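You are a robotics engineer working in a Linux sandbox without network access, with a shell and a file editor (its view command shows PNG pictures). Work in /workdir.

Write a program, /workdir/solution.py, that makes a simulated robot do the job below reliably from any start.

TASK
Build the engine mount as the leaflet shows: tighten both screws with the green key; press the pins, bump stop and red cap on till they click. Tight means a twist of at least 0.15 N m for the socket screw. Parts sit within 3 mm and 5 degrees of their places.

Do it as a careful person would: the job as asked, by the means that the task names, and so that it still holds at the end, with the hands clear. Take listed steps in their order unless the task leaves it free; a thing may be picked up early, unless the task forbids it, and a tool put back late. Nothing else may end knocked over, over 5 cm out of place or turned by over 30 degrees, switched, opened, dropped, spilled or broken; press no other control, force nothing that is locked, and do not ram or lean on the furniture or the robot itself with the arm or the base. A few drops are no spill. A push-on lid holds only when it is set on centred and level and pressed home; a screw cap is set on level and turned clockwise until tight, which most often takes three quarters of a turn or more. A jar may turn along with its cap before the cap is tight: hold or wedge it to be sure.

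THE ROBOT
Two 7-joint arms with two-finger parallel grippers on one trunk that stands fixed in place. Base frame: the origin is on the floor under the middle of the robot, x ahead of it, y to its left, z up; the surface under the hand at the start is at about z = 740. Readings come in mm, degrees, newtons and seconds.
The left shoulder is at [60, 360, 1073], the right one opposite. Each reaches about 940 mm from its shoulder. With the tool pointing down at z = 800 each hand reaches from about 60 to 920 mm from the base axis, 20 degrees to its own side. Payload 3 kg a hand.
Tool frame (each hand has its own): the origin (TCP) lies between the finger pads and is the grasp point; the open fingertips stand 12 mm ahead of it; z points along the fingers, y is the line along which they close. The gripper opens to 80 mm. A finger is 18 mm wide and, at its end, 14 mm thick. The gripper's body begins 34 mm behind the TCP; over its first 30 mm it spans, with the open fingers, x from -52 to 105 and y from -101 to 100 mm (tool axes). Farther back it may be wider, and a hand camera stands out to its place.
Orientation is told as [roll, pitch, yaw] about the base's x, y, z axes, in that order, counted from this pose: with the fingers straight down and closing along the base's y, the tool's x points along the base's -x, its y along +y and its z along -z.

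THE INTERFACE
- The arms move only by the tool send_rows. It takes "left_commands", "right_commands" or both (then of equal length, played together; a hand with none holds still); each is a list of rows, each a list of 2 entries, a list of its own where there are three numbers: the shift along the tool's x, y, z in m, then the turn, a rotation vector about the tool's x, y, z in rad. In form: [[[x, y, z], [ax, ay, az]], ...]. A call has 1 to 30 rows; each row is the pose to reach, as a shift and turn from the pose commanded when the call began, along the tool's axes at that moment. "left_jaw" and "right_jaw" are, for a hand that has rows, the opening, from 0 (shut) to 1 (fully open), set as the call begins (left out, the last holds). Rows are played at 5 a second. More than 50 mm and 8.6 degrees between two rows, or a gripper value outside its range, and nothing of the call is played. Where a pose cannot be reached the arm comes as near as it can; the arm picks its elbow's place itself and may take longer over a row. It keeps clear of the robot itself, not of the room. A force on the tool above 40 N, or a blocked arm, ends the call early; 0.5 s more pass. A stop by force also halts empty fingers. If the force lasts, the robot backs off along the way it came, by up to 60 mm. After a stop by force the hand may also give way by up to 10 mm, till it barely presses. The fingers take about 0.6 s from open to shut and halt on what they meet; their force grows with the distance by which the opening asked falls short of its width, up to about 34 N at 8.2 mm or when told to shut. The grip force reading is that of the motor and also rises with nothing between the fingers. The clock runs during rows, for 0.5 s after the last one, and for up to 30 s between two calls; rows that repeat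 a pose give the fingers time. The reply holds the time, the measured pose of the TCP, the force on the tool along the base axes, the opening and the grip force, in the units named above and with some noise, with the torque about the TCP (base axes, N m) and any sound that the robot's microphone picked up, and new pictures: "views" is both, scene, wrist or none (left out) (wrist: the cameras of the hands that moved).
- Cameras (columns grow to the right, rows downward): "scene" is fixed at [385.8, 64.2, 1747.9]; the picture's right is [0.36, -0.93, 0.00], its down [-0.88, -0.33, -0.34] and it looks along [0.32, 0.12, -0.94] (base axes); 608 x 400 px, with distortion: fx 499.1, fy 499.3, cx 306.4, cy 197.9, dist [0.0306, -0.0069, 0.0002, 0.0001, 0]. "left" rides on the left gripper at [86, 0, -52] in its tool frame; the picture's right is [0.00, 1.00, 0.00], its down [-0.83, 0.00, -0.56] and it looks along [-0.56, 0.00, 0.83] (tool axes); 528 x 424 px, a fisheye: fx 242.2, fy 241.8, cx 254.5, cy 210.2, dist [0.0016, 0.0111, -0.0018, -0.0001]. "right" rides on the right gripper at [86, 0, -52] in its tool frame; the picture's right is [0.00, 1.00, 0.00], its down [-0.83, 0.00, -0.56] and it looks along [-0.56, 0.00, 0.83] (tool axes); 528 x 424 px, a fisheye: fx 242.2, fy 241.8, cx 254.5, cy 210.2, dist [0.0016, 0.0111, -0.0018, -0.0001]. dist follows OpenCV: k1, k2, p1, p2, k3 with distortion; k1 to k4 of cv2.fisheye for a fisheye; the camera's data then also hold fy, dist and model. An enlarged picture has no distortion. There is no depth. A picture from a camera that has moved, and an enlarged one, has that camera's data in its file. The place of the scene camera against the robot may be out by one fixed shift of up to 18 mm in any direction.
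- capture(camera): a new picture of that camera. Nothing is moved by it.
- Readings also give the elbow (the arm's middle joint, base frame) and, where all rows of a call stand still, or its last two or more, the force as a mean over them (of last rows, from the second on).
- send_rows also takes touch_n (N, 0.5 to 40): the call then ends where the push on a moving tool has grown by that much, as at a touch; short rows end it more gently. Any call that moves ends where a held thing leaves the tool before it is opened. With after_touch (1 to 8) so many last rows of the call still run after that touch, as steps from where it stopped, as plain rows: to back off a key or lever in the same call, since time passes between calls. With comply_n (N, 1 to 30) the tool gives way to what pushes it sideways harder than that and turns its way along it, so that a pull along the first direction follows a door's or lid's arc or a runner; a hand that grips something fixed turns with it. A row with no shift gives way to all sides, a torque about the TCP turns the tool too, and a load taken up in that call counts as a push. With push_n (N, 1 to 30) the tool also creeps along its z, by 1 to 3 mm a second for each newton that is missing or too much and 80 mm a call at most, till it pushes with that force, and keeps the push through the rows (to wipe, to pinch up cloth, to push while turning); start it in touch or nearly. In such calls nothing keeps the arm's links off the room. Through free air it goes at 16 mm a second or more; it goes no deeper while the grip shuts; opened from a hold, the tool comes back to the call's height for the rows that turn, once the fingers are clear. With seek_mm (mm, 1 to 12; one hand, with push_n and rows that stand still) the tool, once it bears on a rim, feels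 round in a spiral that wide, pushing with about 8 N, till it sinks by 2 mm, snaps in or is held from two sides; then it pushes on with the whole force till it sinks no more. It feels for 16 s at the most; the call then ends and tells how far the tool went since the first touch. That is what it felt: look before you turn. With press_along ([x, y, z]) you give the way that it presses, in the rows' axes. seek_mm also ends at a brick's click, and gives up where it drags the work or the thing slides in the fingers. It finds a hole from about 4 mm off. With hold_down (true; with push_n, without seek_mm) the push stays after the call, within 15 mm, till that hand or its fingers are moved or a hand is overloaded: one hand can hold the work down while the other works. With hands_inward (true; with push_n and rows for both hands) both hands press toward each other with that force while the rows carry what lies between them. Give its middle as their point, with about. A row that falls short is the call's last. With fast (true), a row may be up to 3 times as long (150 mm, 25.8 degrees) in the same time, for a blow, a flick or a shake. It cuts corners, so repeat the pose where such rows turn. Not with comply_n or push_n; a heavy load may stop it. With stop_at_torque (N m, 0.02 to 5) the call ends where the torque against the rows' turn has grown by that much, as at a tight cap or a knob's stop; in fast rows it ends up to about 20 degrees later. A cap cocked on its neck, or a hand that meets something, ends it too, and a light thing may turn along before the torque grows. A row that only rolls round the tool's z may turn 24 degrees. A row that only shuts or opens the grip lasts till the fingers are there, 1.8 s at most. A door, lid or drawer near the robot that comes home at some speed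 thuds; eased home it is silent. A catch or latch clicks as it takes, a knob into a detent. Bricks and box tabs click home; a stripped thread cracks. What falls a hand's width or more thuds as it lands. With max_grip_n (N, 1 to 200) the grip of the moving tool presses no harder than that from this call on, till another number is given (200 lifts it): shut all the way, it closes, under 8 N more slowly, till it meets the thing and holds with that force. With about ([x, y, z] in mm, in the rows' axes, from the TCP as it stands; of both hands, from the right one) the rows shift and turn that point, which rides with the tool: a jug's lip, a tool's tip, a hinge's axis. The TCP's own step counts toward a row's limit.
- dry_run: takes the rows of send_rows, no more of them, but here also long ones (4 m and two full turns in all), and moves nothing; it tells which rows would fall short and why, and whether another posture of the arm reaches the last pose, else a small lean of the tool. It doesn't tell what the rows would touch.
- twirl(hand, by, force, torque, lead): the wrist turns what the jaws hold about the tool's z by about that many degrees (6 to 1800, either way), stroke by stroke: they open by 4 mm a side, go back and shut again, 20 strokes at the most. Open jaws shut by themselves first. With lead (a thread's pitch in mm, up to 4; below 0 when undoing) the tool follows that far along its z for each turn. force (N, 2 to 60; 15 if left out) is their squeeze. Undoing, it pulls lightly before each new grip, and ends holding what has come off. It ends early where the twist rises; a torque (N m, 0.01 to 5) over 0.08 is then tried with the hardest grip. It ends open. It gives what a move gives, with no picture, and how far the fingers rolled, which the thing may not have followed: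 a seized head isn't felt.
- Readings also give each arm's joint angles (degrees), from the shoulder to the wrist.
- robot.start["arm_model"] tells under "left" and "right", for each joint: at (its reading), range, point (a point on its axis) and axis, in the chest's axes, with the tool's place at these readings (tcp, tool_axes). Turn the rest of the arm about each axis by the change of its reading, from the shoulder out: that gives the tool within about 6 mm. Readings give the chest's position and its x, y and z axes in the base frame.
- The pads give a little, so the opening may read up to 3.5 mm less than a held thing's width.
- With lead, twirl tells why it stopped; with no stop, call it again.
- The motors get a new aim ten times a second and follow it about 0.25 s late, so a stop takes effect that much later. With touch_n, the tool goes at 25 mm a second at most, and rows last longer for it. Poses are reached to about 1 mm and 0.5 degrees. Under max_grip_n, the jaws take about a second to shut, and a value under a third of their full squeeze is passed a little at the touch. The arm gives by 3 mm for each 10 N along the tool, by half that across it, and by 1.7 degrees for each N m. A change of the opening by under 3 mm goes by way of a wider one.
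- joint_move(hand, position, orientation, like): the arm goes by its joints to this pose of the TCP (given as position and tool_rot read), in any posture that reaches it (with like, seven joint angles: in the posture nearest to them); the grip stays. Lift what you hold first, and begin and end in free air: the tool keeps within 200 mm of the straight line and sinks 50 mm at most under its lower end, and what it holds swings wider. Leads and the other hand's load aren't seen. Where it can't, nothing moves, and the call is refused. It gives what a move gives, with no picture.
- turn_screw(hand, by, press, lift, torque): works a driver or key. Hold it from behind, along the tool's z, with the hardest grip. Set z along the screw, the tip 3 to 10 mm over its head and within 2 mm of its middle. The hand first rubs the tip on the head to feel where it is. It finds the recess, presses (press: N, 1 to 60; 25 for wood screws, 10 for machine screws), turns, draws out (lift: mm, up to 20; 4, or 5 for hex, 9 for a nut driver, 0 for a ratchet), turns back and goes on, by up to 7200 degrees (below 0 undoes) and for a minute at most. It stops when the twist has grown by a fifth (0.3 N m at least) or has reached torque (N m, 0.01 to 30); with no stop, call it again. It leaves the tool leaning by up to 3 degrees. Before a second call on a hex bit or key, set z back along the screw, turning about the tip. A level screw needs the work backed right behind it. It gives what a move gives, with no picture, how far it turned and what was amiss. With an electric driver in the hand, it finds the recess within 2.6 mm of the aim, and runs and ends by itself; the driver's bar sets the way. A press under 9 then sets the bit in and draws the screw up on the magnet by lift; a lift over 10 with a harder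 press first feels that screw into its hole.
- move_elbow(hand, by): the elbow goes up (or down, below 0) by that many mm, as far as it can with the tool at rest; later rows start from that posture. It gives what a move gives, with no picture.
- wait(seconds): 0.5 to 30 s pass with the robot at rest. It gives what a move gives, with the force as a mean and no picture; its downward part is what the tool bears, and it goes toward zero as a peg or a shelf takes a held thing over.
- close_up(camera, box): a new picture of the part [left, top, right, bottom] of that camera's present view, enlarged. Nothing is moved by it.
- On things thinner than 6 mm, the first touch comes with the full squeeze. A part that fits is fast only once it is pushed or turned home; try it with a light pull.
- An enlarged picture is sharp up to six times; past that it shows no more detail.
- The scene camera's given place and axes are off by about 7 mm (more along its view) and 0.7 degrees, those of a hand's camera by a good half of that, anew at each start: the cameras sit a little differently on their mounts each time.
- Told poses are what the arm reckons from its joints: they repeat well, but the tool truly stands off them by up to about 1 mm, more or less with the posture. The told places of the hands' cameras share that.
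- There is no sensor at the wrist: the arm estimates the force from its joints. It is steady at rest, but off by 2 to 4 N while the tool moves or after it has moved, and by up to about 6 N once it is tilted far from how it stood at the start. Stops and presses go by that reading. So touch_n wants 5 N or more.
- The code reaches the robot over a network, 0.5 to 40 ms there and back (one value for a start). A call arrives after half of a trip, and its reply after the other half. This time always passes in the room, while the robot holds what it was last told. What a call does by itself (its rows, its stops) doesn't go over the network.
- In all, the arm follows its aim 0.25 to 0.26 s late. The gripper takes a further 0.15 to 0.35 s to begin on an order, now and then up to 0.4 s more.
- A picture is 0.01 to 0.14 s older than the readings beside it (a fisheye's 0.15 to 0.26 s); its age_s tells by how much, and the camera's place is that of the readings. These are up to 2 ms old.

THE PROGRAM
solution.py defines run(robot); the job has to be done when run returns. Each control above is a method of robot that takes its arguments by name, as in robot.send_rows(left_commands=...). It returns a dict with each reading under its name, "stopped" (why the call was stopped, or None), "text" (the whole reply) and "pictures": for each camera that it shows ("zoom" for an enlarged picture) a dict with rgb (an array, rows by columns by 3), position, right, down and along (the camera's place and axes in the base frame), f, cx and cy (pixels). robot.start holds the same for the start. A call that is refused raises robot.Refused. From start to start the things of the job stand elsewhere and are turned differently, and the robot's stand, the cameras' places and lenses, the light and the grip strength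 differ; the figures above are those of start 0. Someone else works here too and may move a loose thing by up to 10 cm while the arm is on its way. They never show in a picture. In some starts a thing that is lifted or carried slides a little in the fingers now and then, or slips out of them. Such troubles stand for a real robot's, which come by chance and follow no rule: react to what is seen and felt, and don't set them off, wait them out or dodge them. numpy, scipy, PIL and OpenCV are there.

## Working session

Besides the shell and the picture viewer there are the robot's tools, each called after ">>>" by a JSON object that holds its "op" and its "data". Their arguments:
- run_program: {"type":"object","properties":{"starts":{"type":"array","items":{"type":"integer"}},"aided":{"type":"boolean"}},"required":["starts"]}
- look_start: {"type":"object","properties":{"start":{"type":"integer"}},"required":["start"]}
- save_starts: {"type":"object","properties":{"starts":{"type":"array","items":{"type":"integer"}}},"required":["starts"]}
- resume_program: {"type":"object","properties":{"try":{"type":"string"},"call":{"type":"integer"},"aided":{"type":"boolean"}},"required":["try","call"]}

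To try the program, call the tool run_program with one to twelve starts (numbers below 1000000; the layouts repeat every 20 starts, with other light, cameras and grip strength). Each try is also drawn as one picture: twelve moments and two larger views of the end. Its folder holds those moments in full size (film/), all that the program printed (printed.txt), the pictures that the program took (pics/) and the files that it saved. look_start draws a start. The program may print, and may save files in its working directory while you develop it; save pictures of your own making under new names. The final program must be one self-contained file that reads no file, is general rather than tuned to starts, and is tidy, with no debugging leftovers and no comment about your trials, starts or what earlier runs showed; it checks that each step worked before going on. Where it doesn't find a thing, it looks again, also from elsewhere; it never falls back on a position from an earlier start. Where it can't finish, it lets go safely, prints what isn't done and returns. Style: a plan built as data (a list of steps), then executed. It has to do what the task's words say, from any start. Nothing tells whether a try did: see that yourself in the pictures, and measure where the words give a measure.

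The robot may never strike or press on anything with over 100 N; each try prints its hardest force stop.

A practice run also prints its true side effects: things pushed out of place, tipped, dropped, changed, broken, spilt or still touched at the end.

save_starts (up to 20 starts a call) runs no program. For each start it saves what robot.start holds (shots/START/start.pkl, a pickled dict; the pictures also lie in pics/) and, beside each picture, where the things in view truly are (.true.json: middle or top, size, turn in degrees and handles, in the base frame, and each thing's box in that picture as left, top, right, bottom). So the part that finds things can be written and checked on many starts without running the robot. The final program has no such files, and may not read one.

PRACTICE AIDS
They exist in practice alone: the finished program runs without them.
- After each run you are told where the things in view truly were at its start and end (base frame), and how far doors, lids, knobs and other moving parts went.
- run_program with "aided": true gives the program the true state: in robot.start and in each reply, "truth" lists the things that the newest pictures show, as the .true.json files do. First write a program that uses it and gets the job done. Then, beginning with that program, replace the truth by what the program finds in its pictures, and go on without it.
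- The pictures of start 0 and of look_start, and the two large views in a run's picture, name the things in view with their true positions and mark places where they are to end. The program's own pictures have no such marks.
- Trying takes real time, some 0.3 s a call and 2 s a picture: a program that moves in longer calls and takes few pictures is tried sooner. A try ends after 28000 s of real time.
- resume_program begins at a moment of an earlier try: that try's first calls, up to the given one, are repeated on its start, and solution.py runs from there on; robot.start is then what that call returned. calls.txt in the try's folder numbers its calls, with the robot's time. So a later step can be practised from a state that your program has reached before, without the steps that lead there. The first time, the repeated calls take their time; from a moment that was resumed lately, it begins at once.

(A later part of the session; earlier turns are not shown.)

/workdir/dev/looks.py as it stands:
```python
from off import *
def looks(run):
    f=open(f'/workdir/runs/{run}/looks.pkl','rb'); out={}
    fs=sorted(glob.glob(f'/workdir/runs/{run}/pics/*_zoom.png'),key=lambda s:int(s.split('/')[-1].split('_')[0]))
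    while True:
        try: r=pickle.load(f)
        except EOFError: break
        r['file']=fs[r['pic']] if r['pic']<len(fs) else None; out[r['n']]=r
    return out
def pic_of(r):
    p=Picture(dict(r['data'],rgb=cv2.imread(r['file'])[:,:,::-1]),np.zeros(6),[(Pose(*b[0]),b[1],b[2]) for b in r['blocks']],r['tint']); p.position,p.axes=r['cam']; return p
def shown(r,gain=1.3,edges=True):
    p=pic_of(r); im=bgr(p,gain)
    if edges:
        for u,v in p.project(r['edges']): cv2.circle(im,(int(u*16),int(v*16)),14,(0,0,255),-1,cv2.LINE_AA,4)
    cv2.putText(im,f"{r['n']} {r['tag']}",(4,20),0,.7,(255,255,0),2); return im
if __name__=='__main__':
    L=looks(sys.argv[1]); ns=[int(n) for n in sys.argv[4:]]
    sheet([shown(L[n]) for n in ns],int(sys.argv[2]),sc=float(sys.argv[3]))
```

```bash
cd /workdir && cmp solution.py bak/final_1.py && wc -l solution.py src/*.py && ls runs | tail -20 && cat dev/t54.py && cat dev/off.py | head -80
```

```text
  2304 solution.py
   199 src/10_geometry.py
   287 src/20_pictures.py
   276 src/30_shapes.py
   231 src/40_hand.py
   190 src/45_plan.py
   133 src/50_survey.py
   182 src/55_fallen.py
   836 src/60_job.py
  4638 total
041_start47
041_start49
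041_start51
041_start52
041_start53
042_start76
043_start112
043_start115
044_start100
044_start101
044_start102
044_start103
044_start104
044_start105
044_start106
044_start107
044_start108
044_start109
044_start110
044_start111
from looks import *
core.note=lambda *a,**k:None
job=state('034_start61',4); b=job.bench
if not hasattr(b,'wall') or isinstance(b.wall,bool): b.wall=-780.
b.misses=[]
print([(t.kind.name,t.pose.position.round()) for t in b.things if t.kind in (BUSH,FIXTURE)],b.wall)
th=max(job.loose(BUSH),key=lambda t:t.pose.position[0])
print([fmt(s) for s in ways_to_take(b,th).values()])
for g in BUSH.grips:
  for side in SHOULDER:
    for lean in range(-40,60,5):
        H=HEADINGS; tcp=np.broadcast_to(g.tcp(th.pose,H,lean),(len(H),3)); rise=np.linspace(0,110,3)[:,None,None]*UP
        E=ease(side,tcp+rise,H,lean,b.wall); e=E.min(0); P=hand_points(36)@tool_axes(H,lean).transpose(0,2,1)+tcp[:,None]
        r=b.clearance(P,[th]).min(1); rc=(3*(P[...,2]-TABLE-b.clutter[cell_of(P)])).min(1)
        s=' '.join(f'{h:.0f}:{a:.1f}({a0:.1f})/{x:.0f}{"c"*int(x==y)}' for h,a,a0,x,y in zip(H,e,E[0],r,rc) if a0>-.6 and x>-12)
        if s: print(g.tip,side[0],lean,s)
print(b.clutter[cell_of(np.array([[x,-100.] for x in range(920,1010,10)]))])
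from view import *
exec(open('/workdir/dev/devtools.py').read())
import core
def note(*a,**k): print(*(fmt(x) for x in a))
core.note=note
def state(run,n): return restore(f'/workdir/runs/{run}/state{n}.pkl',None)
```

```bash
cd /workdir && cat src/45_plan.py && cat runs/044_start101/printed.txt | tail -20 && ls runs/044_start101 runs/044_start101/pics | head -60
```

```text
# ---------------------------------------------------------------- choosing how to hold things

HEADINGS = np.arange(-90.0, 480.0, 10.0)


def hand_points(opening):
    """Points on the hand's underside, in the tool's frame."""
    half = opening / 2
    finger = [(x, half + y, z) for x in (-8.8, -4.4, 0, 4.4, 8.8) for z, back in ((12, 14), (3, 14.5), (-6, 15))
              for y in np.linspace(0, back, 4)]
    finger += [(x, half + y, z) for x in (-10, -5, 0, 5, 10) for y, z in ((18, -11), (22, -17), (26, -22))]
    palm = [(x, y, z) for x, z in ((0, -34), (9, -34), (19, -34), (25, -42), (31, -50), (32, -65), (32, -85))
            for y in np.arange(2, 104, 5)]
    box = [(x, y, z) for x, z in ((-28, -41), (-36, -41), (-44, -41), (-53, -41), (-53, -55), (-53, -70), (-53, -85))
           for y in (2, 8, 14, 21)]
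    camera = [(x, y, z) for x, z in ((42, -62), (54, -60), (66, -57), (76, -52), (87, -46), (97, -56), (106, -68))
              for y in (3, 9, 16)]
    wrist = [(55 * np.cos(angle), 55 * np.sin(angle), z) for angle in np.linspace(0.1, 3.0, 12) for z in (-100, -130)]
    one_side = np.array(finger + palm + [(-x, y, z) for x, y, z in palm if x] + box + camera + wrist)
    return np.vstack([one_side, one_side * [1, -1, 1]])


def travel_height(kind, grip, lean):
    """The TCP's height at which a held thing passes over all others."""
    return TABLE + 110 + max(grip.point(lean)[2] + kind.peg, 30)


@dataclass
class Bench:
    """What stands on the table: known things, the heights of anything else, and where the bare table shows.

    wall is the y of the wall at its right end; misses are the TCPs and headings at which a grasp has failed.
    """
    wall: float
    things: list = field(default_factory=list)
    misses: list = field(default_factory=list)
    clutter: np.ndarray = None
    bare: np.ndarray = None

    def clearance(self, points, without=()):
        """How far these points keep from everything; a gap above something counts threefold."""
        room = 3 * (points[..., 2] - TABLE - self.clutter[cell_of(points)])
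        for thing in self.things:
            if thing not in without:
                near = ((np.linalg.norm(points[..., :2] - thing.pose.position[:2], axis=-1) < thing.kind.radius + 15)
                        & (points[..., 2] < thing.pose.position[2] + thing.kind.height + 5))
                room[near] = np.minimum(room[near], thing.clearance(points[near]))
        return room

    def low_way(self, path, points):
        """A path of (x, y, z, heading, lean) with heights at which these points of the tool's frame pass just clear."""
        points = points @ tool_axes(path[:, 3], path[:, 4]).transpose(0, 2, 1)
        on_table = TABLE - points[..., 2].min(1)
        points = points + np.column_stack([path[:, :2], on_table])[:, None]
        needed = on_table + 50
        for height in range(50, 110, 8):
            blocked = self.clearance(points + (height - 20) * UP).min(1) < 8
            needed[blocked] = on_table[blocked] + height + 8
        needed[[0, -1]] = np.maximum(needed, path[:, 2])[[0, -1]]
        along = np.cumsum(np.linalg.norm(np.diff(path, axis=0, prepend=path[:1]) * [1, 1, 0, 2, 2], axis=1))
        heights = (needed - np.maximum(np.abs(along - along[:, None]) - 12, 0)).max(1)
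        return np.column_stack([path[:, :2], heights, path[:, 3:]])

    def map_clutter(self, pictures):
        self.clutter, self.bare = clutter_map(pictures, self.things)

    def hiding(self, point, without=()):
        """The boxes of the things near a point, which may hide it."""
        return [block for thing in self.things for block in thing.blocks(-0.5)
                if thing not in without and np.linalg.norm((thing.pose.position - point)[:2]) < thing.kind.radius + 110]

    def free_spots(self, thing, near):
        """Places on the bare table with room for a thing, well apart; those nearest to a point come first."""
        room = CELL * ndimage.distance_transform_edt(self.bare)[::8, ::8]
        cells = CELLS[::8, ::8]
        for other in self.things:
            if other is not thing:
                room = np.minimum(room, other.clearance(cells) - 12)
        cells = cells[(room > thing.kind.size + 15) & (cells[..., 0] > 590) & (cells[..., 0] < 860)]
        while len(cells):
            spot = cells[np.linalg.norm((cells - near)[:, :2], axis=1).argmin()]
            cells = cells[np.linalg.norm(cells - spot, axis=1) > 45]
            for turn in range(0, max(thing.kind.period, 1), 60):
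                yield Pose(spot, spin(thing.pose.yaw + turn))


@dataclass
class Stance:
    """A way to hold a thing at a place, and its worth: from 0 (barely possible) to 1 (with room to spare)."""
    side: str
    lean: float
    grip: Grip
    heading: float
    worth: float


def rate(bench, side, thing, tcps, headings, lean, opening, without=(), sweep=0, reserve=1.0):
    """The worth of each heading for a hand that holds a thing from these TCPs and then turns clockwise by sweep.

    reserve scales the least comfort and room that will do.
    """
    rise = np.linspace(0, TABLE + 110 + thing.kind.peg - thing.pose.position[2], 3).clip(0)[:, None, None] * UP
    turns = np.linspace(0, sweep, 1 + sweep // 15)
    comfort = np.min([ease(side, tcps + rise, headings - turn, lean, bench.wall) for turn in turns], axis=(0, 1))
    within = (comfort > 0.2 * reserve) & (tcps[:, 1] * np.sign(SHOULDER[side][1]) > -200)
    room = np.zeros(len(headings))
    if within.any():
        points = np.concatenate([hand_points(opening - 6 * (turn < sweep))
                                 @ tool_axes(headings[within] - turn, lean).transpose(0, 2, 1)
                                 for turn in turns], axis=1) + tcps[within, None]
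        room[within] = bench.clearance(points, without).min(1)
    merits = np.minimum([(comfort - 0.2 * reserve) / 1.6, (room - 1.5 * reserve) / 4.5], 1)
    worth = 0.65 * merits.min(0) + 0.26 * merits.mean(0) + 0.02 * comfort + 0.002 * np.minimum(room, 15)
    for tcp, heading in bench.misses:
        worth[(np.linalg.norm(tcps - tcp, axis=1) < 15) & (np.abs(wrap(headings - heading, 180)) < 25)] *= 0.4
    return np.where(merits.min(0) > 0, worth, 0)


def stances(bench, thing, play, without=(), period=360, sweep=0):
    """For each hand, lean and grip, the best heading to hold a thing where it is, with so much play a finger."""
    best = {}
    for side, grip, lean in ((side, grip, lean) for side in SHOULDER for grip in thing.kind.grips for lean in grip.leans):
        headings = thing.pose.yaw + grip.turn + period * np.arange(-4, 5) if thing.kind.period else HEADINGS
        worths = rate(bench, side, thing, grip.tcp(thing.pose, headings, lean), headings, lean, grip.width + 2 * play,
                      without, sweep)
        if worths.max() > 0:
            best[side, lean, grip] = Stance(side, lean, grip, headings[worths.argmax()], worths.max())
    return best


def ways_to_take(bench, thing, without=()):
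    return stances(bench, thing, 4, [thing, *without])


def ways_to_set(bench, side, goal, held, width, heading, sweep=0, reserve=1.0):
    """The headings, round about this one, that set a thing so held upright as the goal stands, and their worths."""
    lean, headings = upright_lean(held), heading + np.arange(-360, 361, 10)
    if goal.kind.period:
        turn = goal.pose.yaw - bearing(tool_axes(heading, lean) @ held.axes[:, 0])
        period = 360 if goal.kind is KEY else goal.kind.period
        headings = heading + wrap(turn, period) + period * np.arange(-2, 3)
    tcps = goal.pose.position - tool_axes(headings, lean) @ held.position
    return headings, rate(bench, side, goal, tcps, headings, lean, width + 5, (), sweep, reserve)


@dataclass
class Transfer:
    """A thing's way to a goal with one hand and grip; the fingers let it go so far short of the goal."""
    worth: float = -1
    thing: Thing = None
    goal: Pose = None
    pick: Stance = None
    place: Stance = None
    short: float = 0


def best_transfer(thing, goal, picks, places):
    pairs = [(picks[key], places[key]) for key in picks if key in places]
    transfers = [Transfer(min(pick.worth, place.worth) + 0.2 * (pick.worth + place.worth) - 0.006 * abs(pick.lean - 20)
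                          - pick.grip.drawback, thing, goal, pick, place) for pick, place in pairs]
    return max(transfers, key=lambda transfer: transfer.worth, default=Transfer())


def best_stopover(bench, thing, picks, spots, onward=None):
    """The best transfer of a thing to one of these spots; onward are the stances to which it has to go from there."""
    best = Transfer()
    for spot in itertools.islice(spots, 30 if picks else 0):
        there = ways_to_take(bench, Thing(thing.kind, spot), [thing])
        transfer = best_transfer(thing, spot, picks, there)
        enough = min(0.8, max(pick.worth for pick in picks.values()) - 0.1)
        if onward is not None:
            transfer.worth = min(transfer.worth, best_transfer(thing, spot, there, onward).worth)
            enough = min(enough, max(place.worth for place in onward.values()) - 0.1)
        best = max(best, transfer, key=lambda transfer: transfer.worth)
        if best.worth > enough:
            break
    return best


def stroke_range(side, tcp, lean):
    """The headings between which a hand turns freely at this place, at most 135 degrees apart."""
    headings = np.arange(-90.0, 480.0, 3.0)
    comfort = np.minimum(ease(side, tcp, headings, lean), ease(side, tcp + 18 * UP, headings, lean))
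    for count in range(46, 23, -1):
        least = np.lib.stride_tricks.sliding_window_view(comfort, count).min(1)
        if least.max() > 0.8:
            break
    return headings[least.argmax()], headings[least.argmax() + count - 1], least.max()
fit the bush 2: the hands find no way to bring a bush to its seat
fit the bush 2: the hands find no way to bring a bush to its seat
fit the bush 2: the hands find no way to bring a bush to its seat
fit the bush 2: the hands find no way to bring a bush to its seat
fit the bush 2: the hands find no way to bring a bush to its seat
fit the bush 2: the hands find no way to bring a bush to its seat
not done: fit the bush 2; make room for the cast arm; fit the cast arm; fit the upper ring 1; fit the upper ring 2; fit the plate; fit the screw 1; fit the screw 2; tighten screw 1; tighten screw 2; put the key back; press on the pin 1; press on the pin 2; press on the bump stop; press on the cap; leave the key in its stand
runs/044_start101:
calls.txt
film
film.png
pics
printed.txt
solution.py

runs/044_start101/pics:
000_left.json
000_left.png
000_right.json
000_right.png
000_scene.json
000_scene.png
005_zoom.json
005_zoom.png
008_zoom.json
008_zoom.png
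012_zoom.json
012_zoom.png
017_zoom.json
017_zoom.png
020_zoom.json
020_zoom.png
024_zoom.json
024_zoom.png
028_zoom.json
028_zoom.png
032_zoom.json
032_zoom.png
035_zoom.json
035_zoom.png
039_zoom.json
039_zoom.png
043_zoom.json
043_zoom.png
046_zoom.json
046_zoom.png
050_zoom.json
050_zoom.png
057_zoom.json
057_zoom.png
060_zoom.json
060_zoom.png
064_zoom.json
064_zoom.png
067_zoom.json
067_zoom.png
071_zoom.json
071_zoom.png
075_zoom.json
075_zoom.png
079_zoom.json
079_zoom.png
085_zoom.json
085_zoom.png
088_zoom.json
088_zoom.png
092_zoom.json
```

```bash
cd /workdir && cat src/10_geometry.py src/30_shapes.py
```

```text
"""Builds the engine mount: rings, bushes, cast arm, plate and screws, then pins, bump stop and cap.

Things are found by colour and fitted as edge models in the pictures of the hands' cameras. PLAN, at the end, lists the
steps; each checks its own result, and after any trouble the table is looked over and whatever fell is set right.
Lengths are in mm and angles in degrees, in the base frame unless told otherwise.
"""
import collections
import contextlib
import itertools
from dataclasses import dataclass, field, replace
from functools import cached_property

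import cv2
import numpy as np
from scipy import ndimage
from scipy.optimize import least_squares
from scipy.spatial.transform import Rotation

UP = np.array([0.0, 0.0, 1.0])
CUBE = np.array(list(itertools.product((-1.0, 1.0), repeat=3)))
TABLE = 740.0
SHOULDER = {"left": np.array([60.0, 360.0, 1073.0]), "right": np.array([60.0, -360.0, 1073.0])}


class Trouble(Exception):
    """A step did not work out."""


# ---------------------------------------------------------------- geometry

def unit(v):
    return v / np.linalg.norm(v, axis=-1, keepdims=True)


def dot(a, b):
    return (a * b).sum(-1)


def wrap(angle, period=360.0):
    return (angle + period / 2) % period - period / 2


def bearing(v):
    return np.degrees(np.arctan2(v[..., 1], v[..., 0]))


def spin(degrees):
    """The rotation about the vertical."""
    return Rotation.from_euler("z", degrees, degrees=True).as_matrix()


def turned(rotvec):
    return Rotation.from_rotvec(rotvec, degrees=True).as_matrix()


def rotation_vector(matrix):
    return Rotation.from_matrix(matrix).as_rotvec(degrees=True)


def at_height(point, z):
    return np.array([point[0], point[1], z], float)


@dataclass
class Pose:
    position: np.ndarray
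    axes: np.ndarray = field(default_factory=lambda: np.eye(3))

    def outward(self, points):
        return self.position + np.asarray(points, float) @ self.axes.T

    def inward(self, points):
        return (np.asarray(points, float) - self.position) @ self.axes

    def carrying(self, inner):
        """A pose given in this frame, in the frame around it."""
        return Pose(self.outward(inner.position), self.axes @ inner.axes)

    def relative(self, outer):
        """A pose given in the frame around this one, in this frame."""
        return Pose(self.inward(outer.position), self.axes.T @ outer.axes)

    def inverse(self):
        return self.relative(Pose(np.zeros(3)))

    def changed(self, change):
        return self.carrying(Pose(change[:3], turned(change[3:])))

    def spun(self, degrees):
        return Pose(self.position, self.axes @ spin(degrees))

    def at(self, point):
        """The pose of a point of this frame."""
        return Pose(self.outward(point), self.axes)

    @property
    def yaw(self):
        return float(bearing(self.axes[:, 0]))

    @property
    def tilt(self):
        return float(np.degrees(np.arccos(np.clip(self.axes[2, 2], -1, 1))))


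def tool_axes(heading, lean):
    """Tool axes (columns) with level jaws: the camera lies toward the heading, and the fingers lean that way."""
    heading, lean = np.broadcast_arrays(np.radians(heading), np.radians(lean))
    way = np.stack([np.cos(heading), np.sin(heading), np.zeros_like(heading)], -1)
    cos, sin = np.cos(lean)[..., None], np.sin(lean)[..., None]
    x, z = way * cos + UP * sin, way * sin - UP * cos
    return np.stack([x, np.cross(z, x), z], -1)


def upright_lean(held):
    """The lean at which a thing with this pose in the tool's frame is upright."""
    return np.degrees(np.arctan2(held.axes[0, 2], -held.axes[2, 2]))


def posture(side, tcp, heading, lean):
    """The wrist's distance from the shoulder and the joint angles, with the elbow at its highest."""
    upper, fore, wrist_offset, tool_length = 326.6, 392.8, 88.0, 207.0
    tcp, heading = np.asarray(tcp, float), np.asarray(heading, float)
    if side == "left":
        tcp, heading = tcp * [1, -1, 1], 360 - heading
    axes = tool_axes(heading, lean)
    x, z = axes[..., 0], axes[..., 2]
    flange = tcp - SHOULDER["right"] - tool_length * z
    forearm, out = unit(flange * [1, 1, 0]) + 0.3 * UP, 0.0
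    for _ in range(12):
        out = unit(out + 2 * (forearm - dot(forearm, z)[..., None] * z))
        wrist = flange - wrist_offset * out
        span = np.linalg.norm(wrist, axis=-1)
        radial, rise = unit(wrist * [1, 1, 0]), np.arcsin(wrist[..., 2] / span)
        at_wrist = np.arccos(np.clip((span ** 2 + fore ** 2 - upper ** 2) / (2 * span * fore), -1, 1))
        slope = rise - at_wrist - np.radians(12.1)
        forearm = radial * np.cos(slope)[..., None] + UP * np.sin(slope)[..., None]
    at_shoulder = np.arccos(np.clip((span ** 2 + upper ** 2 - fore ** 2) / (2 * span * upper), -1, 1))
    elbow_axis, wrist_axis = np.cross(UP, radial), np.cross(out, z)
    q1 = bearing(radial)
    q2 = 75.4 - np.degrees(rise + at_shoulder)
    q4 = 90 - np.degrees(slope) - q2
    q5 = np.degrees(np.arctan2(dot(np.cross(elbow_axis, wrist_axis), forearm), dot(elbow_axis, wrist_axis)))
    q6 = np.degrees(np.arctan2(dot(forearm, out), dot(forearm, z)))
    q7 = np.degrees(np.arctan2(dot(np.cross(x, out), z), -dot(out, x)))
    q7 = q1 + 180 - heading + wrap(q7 - (q1 + 180 - heading))
    return span, np.stack([q1, q2, 0 * q1, q4, q5, q6, q7], -1)


def ease(side, tcp, heading, lean, wall=-np.inf):
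    """How well the arm takes a pose beside a wall on its right: below 0 not at all, from 2 on with room to spare."""
    span, q = posture(side, tcp, heading, lean)
    roll = q[..., 0] + 180 - (heading if side == "right" else 360 - heading)
    elbow_out = np.minimum(np.minimum((roll + 222) / 10, (lean - 10) / 10), 0.9)
    rightmost = np.asarray(tcp)[..., 1] - np.maximum(110, 260 * tool_axes(heading, lean)[..., 1, 2] + 85)
    limits = [(714 - span) / 8, (q[..., 1] + 8) / 5, (130 - np.abs(q[..., 4])) / 20, (q[..., 5] - 2) / 10,
              np.maximum((q[..., 6] + 205) / 10, elbow_out), (115 - q[..., 6]) / 10, (rightmost - wall - 10) / 15]
    return np.minimum(np.min(limits, axis=0), 3)


def route(side, start, goal, wall, lane=None):
    """The easiest sweep about the shoulder between two (x, y, z, heading, lean).

    A hand with a load keeps near the x of a lane, and doesn't tip it needlessly.
    """
    def polar(stance):
        offset = stance[:3] - SHOULDER[side]
        return np.array([np.hypot(*offset[:2]), bearing(offset), stance[2], stance[3] - bearing(offset), stance[4]])

    first, last = polar(np.asarray(start, float)), polar(np.asarray(goal, float))
    corners, reaches = [np.linspace(first, last, 4)], [first[0], last[0], *range(560, 830, 30)]
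    leans, earlies = [first[4], last[4]] + ([] if lane and abs(first[4] - last[4]) < 30 else [0, 10, -10]), [0]
    if lane:
        reaches += [(x - SHOULDER[side][0]) / np.cos(np.radians([first[1], last[1]])) for x in lane + np.arange(-40, 41, 20)]
        earlies += [0.1 * (last[3] - first[3]), 0.25 * (last[3] - first[3])]
    for reach, lean, early in itertools.product(reaches, leans, earlies):
        corners.append(np.linspace(first, last, 4))
        corners[-1][1:3, 0], corners[-1][1:3, 3], corners[-1][1:3, 4] = reach, (first[3] + early, last[3] - early), lean
    corners = np.array(corners)
    shares = np.linspace(0, 1, 13)[1:, None]
    paths = np.concatenate([corners[:, [i]] + shares * (corners[:, [i + 1]] - corners[:, [i]]) for i in range(3)], 1)
    reach, angle, z, heading, lean = np.moveaxis(paths, -1, 0)
    x, y = SHOULDER[side][:2, None, None] + reach * [np.cos(np.radians(angle)), np.sin(np.radians(angle))]
    y = np.clip(y, min(start[1], goal[1], wall + 160), max(start[1], goal[1], 480))
    eases = np.minimum(ease(side, np.stack([x, y, np.maximum(z, TABLE + 70)], -1), heading + angle, lean, wall), 1.5)
    worth = eases.min(1) + 0.3 * eases.mean(1) - np.abs(np.diff(corners, axis=1)).sum(1) @ [0.0005, 0, 0, 0, 0.002]
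    if lane:
        strides = np.hypot(np.gradient(x, axis=1), np.gradient(y, axis=1))
        astray = (strides * np.clip(np.abs(x - lane) / 40 - 1, 0, 1)).sum(1)
        worth += 3 * np.minimum(eases.min(1), 0.5) - 0.004 * astray
    return np.stack([x, y, z, heading + angle, lean], -1)[worth.argmax()]


def paced(path, step, turn):
    """A path of (x, y, z, heading, lean) in even strides of at most so many mm and degrees."""
    gaps = np.diff(path, axis=0)
    strides = np.maximum(np.linalg.norm(gaps[:, :3], axis=1) / step, np.linalg.norm(gaps[:, 3:], axis=1) / turn)
    clock = np.concatenate([[0], np.cumsum(strides + 1e-6)])
    ticks = np.linspace(0, clock[-1], int(np.ceil(clock[-1])) + 1)
    return np.column_stack([np.interp(ticks, clock, column) for column in path.T])


# ---------------------------------------------------------------- the things
# Each thing has its origin in the middle of the face that it rests on; x runs across a long thing, y along it.

POSTS = np.array([[0, 45, 0], [0, -45, 0]], float)
POST_TOP = 72.0
BOLTS = np.array([[x, y, 13.3] for x in (-43, 43) for y in (-106, 106)], float)
TRAY_HOLES = np.array([[x, y, 16] for x in (-24, 24) for y in (-44, 0, 44)], float)
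PIN_HOLES = np.array([[-53, 48, 13], [-53, -48, 13]], float)
STOP_HOLE = np.array([-53, 16, 13], float)
STUD = np.array([-53, -18, 13], float)
STAND_TOP = 28.0
HANDLE = 86.0
SOCKET_DEPTH = 5.5
THREAD_PITCH = 1.25


def round_shape(radius, sign=0):
    return lambda eye: circle((0, 0, 0), radius, sign)


def fixture_shape(eye):
    return np.vstack([circle(bolt, 2.2, 1) for bolt in BOLTS])


def finger_shape(eye):
    """The faces of the shut fingers' pads that the hand's camera sees, in the tool's frame."""
    return np.vstack([line((8.8, -8.25, -4), (8.8, -8.25, 9), pitch=0.5), line((8.8, 8.25, -4), (8.8, 8.25, 9), pitch=0.5)])


def tray_shape(eye):
    return rectangle((-40, -60), (40, 60), 16)


def stand_shape(eye):
    return rectangle((-16, -16), (16, 16), STAND_TOP, pitch=1.0)


def post_shape(eye):
    return np.vstack([circle((0, 0, 0), 6.0), circle((0, 0, 0), 4.25)])


def stud_shape(eye):
    return circle((0, 0, 0), 3.5)


def faces(eye, way=1):
    """Whether a thing's upper face (or with -1 its lower face) shows well from this place."""
    return way * eye[2] > 0.4 * np.linalg.norm(eye)


def ring_shape(eye):
    rim = silhouette([lathed([(18.6, 0), (19.7, 1), (19.7, 8.6), (18.4, 10)])], eye, 1)
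    return np.vstack([rim, circle((0, 0, 10), 8.3)]) if faces(eye) else rim


def bush_shape(eye):
    rim = silhouette([lathed([(13.1, 0), (14, 0.9), (14, 31.1), (13.1, 32)])], eye, pitch=1.5)
    return np.vstack([circle((0, 0, 32), 12.7, 1), circle((0, 0, 32), 9.2, -1), rim[rim[:, 2] < 30]]) if faces(eye) else rim


def arm_shape(eye):
    deck = [line((-71, -60, 13), (-22, -60, 13)), line((-22, 60, 13), (-71, 60, 13)), line((-71, 60, 13), (-71, -60, 13))]
    deck = np.vstack(deck + [circle(hole, 5.1) for hole in (*PIN_HOLES, STOP_HOLE)])
    for post in POSTS:
        deck = deck[~behind_cylinder(deck, eye, 22.5, 0, 32, post[:2])]
    return np.vstack([deck] + [circle(post + 32 * UP, radius) for post in POSTS for radius in (16, 21)])


def plate_shape(eye):
    corners = np.array(list(itertools.product((-19, 19), (-66, 66), (0, 5))), float)
    return np.vstack([silhouette([corners], eye, pitch=2.0)] + [circle(post + 5 * UP, 5.2) for post in POSTS])


def pegged(profile, length, eye, sign, pitch):
    """The silhouette of a turned body with a peg under it."""
    return silhouette([lathed(profile), lathed([(3.3, -length), (4, 0.7 - length), (4, 0)])], eye, sign, pitch)


def hole_shape(eye):
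    return np.vstack([circle((0, 0, 0), 5.2), circle((0, 0, -1), 4.2)])


def bore_shape(eye):
    """A post's bore, as it shows through the plate's hole."""
    return circle((0, 0, -5.7), 3.55)


def screw_shape(eye):
    edges = pegged([(6.4, 0), (6.4, 7.6), (6.0, 8)], 12, eye, 1, 0.5)
    edges[np.abs(edges[:, 2] - 0.5) < 0.6, 6] = 0
    top = [circle((0, 0, 7.8), 6.2, 0, eye, 60), circle((0, 0, 8), 3.7, 1), circle((0, 0, 8), 3.7, 1, eye, 60)]
    return np.vstack([edges, *top]) if faces(eye) else edges


def head_shape(eye):
    edges = screw_shape(eye)
    return edges[edges[:, 2] >= 0]


def pin_shape(eye):
    edges = pegged([(6.5, 0), (6.5, 12.7), (3, 19)], 10, eye, 0, 0.7)
    return np.vstack([edges, circle((0, 0, 19), 3.0)]) if faces(eye) else edges


def stop_shape(eye):
    return pegged([(13, 0), (13, 10.5), (9, 18.7), (5, 20.8)], 10, eye, 0, 1.0)


def cap_shape(eye):
    edges = silhouette([lathed([(7, 0), (7.5, 0.5), (7.5, 18.2), (5, 21)])], eye, 0, 0.7)
    return np.vstack([edges, circle((0, 0, 0), 4.2, -1)]) if faces(eye, -1) else edges


HANDLE_BODY = (CUBE[:, None] * [3.6, 29.25, 4.6]
               + 5.4 * unit(np.array(list(itertools.product((-1, 0, 1), repeat=3))) + 1e-9)).reshape(-1, 3)
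SHAFT_BODY = np.array([(radius * np.sin(angle), radius * np.cos(angle), z - HANDLE) for angle in np.radians(range(0, 360, 60))
                       for radius, z in ((2.9, 0), (3.35, 0.6), (3.35, HANDLE))])


def handle_shape(eye):
    """The key's handle, about its middle."""
    return silhouette([HANDLE_BODY], eye, 0, 1.5)


def tip_shape(eye):
    """The end of the key's shaft, about the middle of the handle."""
    edges = silhouette([SHAFT_BODY], eye, 1, 0.3)
    return edges[edges[:, 2] < 5 - HANDLE]


def key_shape(eye):
    edges = silhouette([HANDLE_BODY + HANDLE * UP, SHAFT_BODY + HANDLE * UP], eye)
    edges[:, 6] = edges[:, 2] < HANDLE - 11
    return edges


@dataclass
class Body:
    """An upright prism: a rectangle of these half sizes, grown by a radius. Its top's colour helps to find it."""
    top: float
    half: tuple = (0, 0)
    radius: float = 0
    centre: tuple = (0, 0)
    colour: str = None
    hole: float = 0
    low: float = 0

    def distance(self, points):
        beyond = np.abs(points[..., :2] - self.centre) - self.half
        return np.linalg.norm(np.maximum(beyond, 0), axis=-1) + np.minimum(beyond.max(-1), 0) - self.radius


@dataclass(frozen=True)
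class Grip:
    """A way to hold a thing, in its frame.

    width is the gap between the fingers, tip the height of their ends, turn the hand's heading and place the TCP's.
    The thing may turn out narrower by slack.
    """
    width: float
    tip: float
    turn: float = 0
    drawback: float = 0
    place: tuple = (0, 0)
    leans: range = range(-10, 50, 5)
    slack: float = 5

    def point(self, lean):
        """Where the TCP is."""
        return at_height(self.place, self.tip + 12 * np.cos(np.radians(lean)) + 8.8 * abs(np.sin(np.radians(lean))))

    def tcp(self, pose, heading, lean):
        """The TCP's place on a thing at this pose; a hand that leans far grips with the lowest corner of its pads."""
        corner = tool_axes(heading, lean) @ [-8.8, 0, 12] * [1, 1, 0]
        return pose.outward(self.point(lean)) - corner * (lean > 36)


@dataclass(eq=False)
class Kind:
    """period is the turn after which it looks the same (0 if it is round); peg is how far it reaches below its origin.

    waist is where on its axis it is gripped after a fall, and rests are the tilts at which it then comes to rest.
    A fallen thing has a kind of its own, and inner is its true pose in that kind's frame.
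    """
    name: str
    shape: object
    bodies: list
    period: int = 0
    grips: tuple = ()
    peg: float = 0
    waist: float = 0
    rests: tuple = (0,)
    inner: Pose = None

    @property
    def height(self):
        return max(body.top for body in self.bodies)

    @property
    def radius(self):
        return max(np.linalg.norm(np.abs(body.centre) + body.half) + body.radius for body in self.bodies)

    @property
    def size(self):
        """How far it reaches from its middle, however it lies."""
        return max(self.radius, 0.7 * self.height)


FIXTURE = Kind("fixture", fixture_shape, [
    Body(12, (52, 115)), Body(20, (28, 85)), Body(20, (21, 97)), *(Body(20, (41, 12), centre=(0, y)) for y in (-69.5, 69.5)),
    *(Body(12, (4, 112), centre=(x, 0), colour="blue") for x in (-47, 47)),
    *(Body(12, (48, 7), centre=(0, y), colour="blue") for y in (-106, 106)),
    *(Body(POST_TOP, radius=7, centre=post[:2]) for post in POSTS)], 180)
TRAY = Kind("tray", tray_shape, [Body(16, (40, 60), colour="grey"), Body(6, (12, 82))], 180)
STAND = Kind("key stand", stand_shape, [Body(STAND_TOP, (16, 16)), Body(6, (12, 38))], 180)
KEY = Kind("key", key_shape, [Body(96, (6, 32), 3, colour="green", low=76), Body(76, radius=3.5)], 180,
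           tuple(Grip(70, 71.7, turn, leans=range(-40, -15, 5)) for turn in (0, 180)), waist=HANDLE, rests=(0, 90))
RING = Kind("ring", ring_shape, [Body(10, radius=20, colour="grey", hole=8)], 0, (Grip(40, 2), Grip(40, 4.5, 0, 0.3)), waist=5)
BUSH = Kind("bush", bush_shape, [Body(32, radius=14, colour="grey", hole=7)], 0, (Grip(28, 14), Grip(28, 22, 0, 0.3)),
            waist=20, rests=(0, 90))
ARM = Kind("cast arm", arm_shape, [
    *(Body(32, radius=22, centre=post[:2], colour="grey", hole=15) for post in POSTS), Body(28, (10, 24)),
    Body(13, (24.5, 60), centre=(-46.5, 0), colour="grey"), Body(13, (12, 30), centre=(-20, 0)),
    Body(29, radius=4, centre=STUD[:2])], 360, (
    *(Grip(20, 15.5, turn, leans=range(-10, 40, 5)) for turn in (90, 270)),
    # Round an eye the hand reaches farther; one fingertip rests on the deck, so that the arm can't sag.
    *(Grip(44, 13.1, 45 * way, 0.35, (-4.6, -49.6 * way), range(20, 40, 5)) for way in (1, -1))), waist=22)
PLATE = Kind("plate", plate_shape, [Body(5, (19, 66), colour="yellow"), Body(17, (7, 20))], 180,
             (Grip(40, 7), Grip(14, 7, 90), Grip(40, 7, 180), Grip(14, 7, 270)), waist=13)
SCREW = Kind("screw", screw_shape, [Body(8, radius=6.5)], 0, (Grip(13, 1),), 12, 7, (0, 35, 90, 180))
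PIN = Kind("pin", pin_shape, [Body(19, radius=6.5)], 0, (Grip(13, 3),), 10, 9.5, (0, 35, 90))
STOP = Kind("bump stop", stop_shape, [Body(15, radius=13, colour="orange"), Body(21, radius=9)], 0, (Grip(26, 2),),
            10, 7, (0, 45, 90, 116, 150, 180))
CAP = Kind("cap", cap_shape, [Body(15, radius=7.5, colour="red"), Body(21, radius=7.5)], 0,
           (Grip(15, 6), Grip(15, 11, 0, 0.3)), waist=15, rests=(0, 90, 180))
PARTS = (ARM, PLATE, RING, BUSH, CAP, STOP, SCREW, PIN)


@dataclass(eq=False)
class Thing:
    kind: Kind
    pose: Pose

    def clearance(self, points):
        """How far these points keep from it; a gap above it counts threefold."""
        local = self.pose.inward(points)
        return np.min([np.maximum(body.distance(local), 3 * (local[..., 2] - body.top))
                       for body in self.kind.bodies], axis=0)

    def blocks(self, margin=0.0):
        """Its bodies as boxes."""
        spans = [(body, np.add(body.half, body.radius + margin)) for body in self.kind.bodies]
        return [(self.pose, np.append(body.centre - span, body.low - margin), np.append(body.centre + span, body.top + margin))
                for body, span in spans]

    def rim(self):
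        """Points round the tops of its bodies."""
        ways = np.array([spin(angle)[:2, 0] for angle in range(5, 360, 15)])
        return self.pose.outward([[*(body.centre + np.sign(way) * body.half + body.radius * way), body.top]
                                  for body in self.kind.bodies for way in ways])

    def underside(self):
        """Points all over the bottoms of its bodies."""
        shares = np.mgrid[0:1:8j, 0:1:12j, :1].reshape(3, -1).T
        return np.vstack([pose.outward(low + shares * (high - low) - self.kind.peg * UP) for pose, low, high in self.blocks()])

    def lowest(self):
        """The height of its lowest point."""
        edges = self.kind.shape(self.pose.inward(self.pose.position + [900, 0, 0]))
        return min(self.pose.outward(edges[:, :3])[:, 2].min(), self.pose.position[2])

    def frame(self, margin):
        """The corners of the box round it."""
        return np.vstack([pose.outward(list(itertools.product(*zip(low, high)))) for pose, low, high in self.blocks(margin)])
```

```bash
cd /workdir && sed -i "s/state('034_start61',4)/state('034_start61',1)/" dev/t54.py && cd dev && python3 t54.py 2>&1 | cut -c1-400 | head -60
```

```text
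[('fixture', array([ 818., -160.,  740.])), ('bush', array([745., -99., 740.])), ('bush', array([ 904., -114.,  740.]))] -780.0
['<r c380 t40 w28 tip14 turn0 0.18>', '<r c380 t40 w28 tip22 turn0 0.21>']
14 r -35 180:-0.3(-0.3)/-10 190:0.1(0.1)/-10 200:0.1(0.1)/-10 210:-0.2(-0.2)/-10
14 r 35 360:-0.3(-0.3)/-4 370:0.1(0.1)/-5 380:0.1(0.1)/1 390:-0.2(-0.2)/5
14 r 40 350:-0.2(-0.2)/-5 360:0.3(0.3)/-6 370:0.7(0.7)/-6 380:0.8(0.8)/2 390:0.4(0.4)/1 400:-0.1(-0.1)/-5
14 r 45 40:-0.0(0.2)/-3 50:-0.4(-0.4)/-4 340:-0.5(-0.5)/-3 350:0.1(0.1)/-6 360:0.5(0.5)/-5 370:0.4(0.4)/-5 380:0.3(0.3)/-3 390:0.6(0.6)/-2 400:0.2(0.2)/-3 410:-0.4(-0.4)/-4
14 r 50 30:0.0(0.4)/-12 40:0.3(0.3)/-8 50:-0.1(-0.1)/-2 360:0.4(0.4)/-10 390:0.4(0.4)/-12 400:0.3(0.3)/-8 410:-0.1(-0.1)/-2
14 r 55 30:0.0(0.0)/-11 40:0.3(0.3)/-11 50:0.1(0.1)/-11 360:0.1(0.1)/-11 390:0.0(0.0)/-11 400:0.3(0.3)/-11 410:0.1(0.1)/-11
22 r -40 170:-0.1(-0.1)/-12 180:0.4(0.4)/-12 190:0.9(0.9)/-12 200:0.9(0.9)/-12 210:0.6(0.6)/-12 220:0.1(0.1)/-12
22 r -35 170:-0.6(-0.6)/-5 180:-0.0(-0.0)/-5 190:0.3(0.3)/-5 200:0.4(0.4)/6 210:0.1(0.1)/5 220:-0.4(-0.4)/-5
22 r -30 190:-0.5(-0.5)/-5 200:-0.5(-0.5)/6
22 r 30 370:-0.5(-0.5)/-2 380:-0.5(-0.5)/1
22 r 35 350:-0.6(-0.6)/-4 360:-0.0(-0.0)/-4 370:0.3(0.3)/-5 380:0.4(0.4)/1 390:0.1(0.1)/5 400:-0.4(-0.4)/-1
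22 r 40 50:-0.6(-0.6)/-6 350:-0.0(-0.0)/-5 360:0.5(0.5)/-6 370:1.0(1.0)/-6 380:1.0(1.0)/2 390:0.7(0.7)/1 400:0.1(0.1)/-5 410:-0.6(-0.6)/-6
22 r 45 40:-0.1(0.3)/-3 50:-0.1(-0.1)/-4 340:-0.3(-0.3)/3 350:0.3(0.3)/-4 360:0.7(0.7)/-4 370:0.4(0.4)/-3 380:0.3(0.3)/1 390:0.8(0.8)/-2 400:0.5(0.5)/-3 410:-0.1(-0.1)/-4
22 r 50 30:-0.0(0.4)/-5 40:0.5(0.5)/-1 50:0.1(0.1)/-2 340:-0.1(-0.1)/0 350:0.5(0.5)/-3 360:0.6(0.6)/-4 370:0.0(0.0)/-3 380:-0.2(-0.2)/1 390:0.6(0.6)/-5 400:0.5(0.5)/-1 410:0.1(0.1)/-2
22 r 55 20:-0.4(-0.4)/-11 30:0.2(0.2)/-11 40:0.5(0.5)/-8 50:0.3(0.3)/-4 60:-0.6(-0.6)/-5 340:0.1(0.1)/-11 350:0.5(0.5)/-11 360:0.3(0.3)/-10 370:-0.1(-0.1)/-11 380:-0.4(-0.4)/-11 390:0.2(0.2)/-11 400:0.5(0.5)/-8 410:0.3(0.3)/-4
[0. 0. 0. 0. 0. 0. 0. 0. 0.]
```

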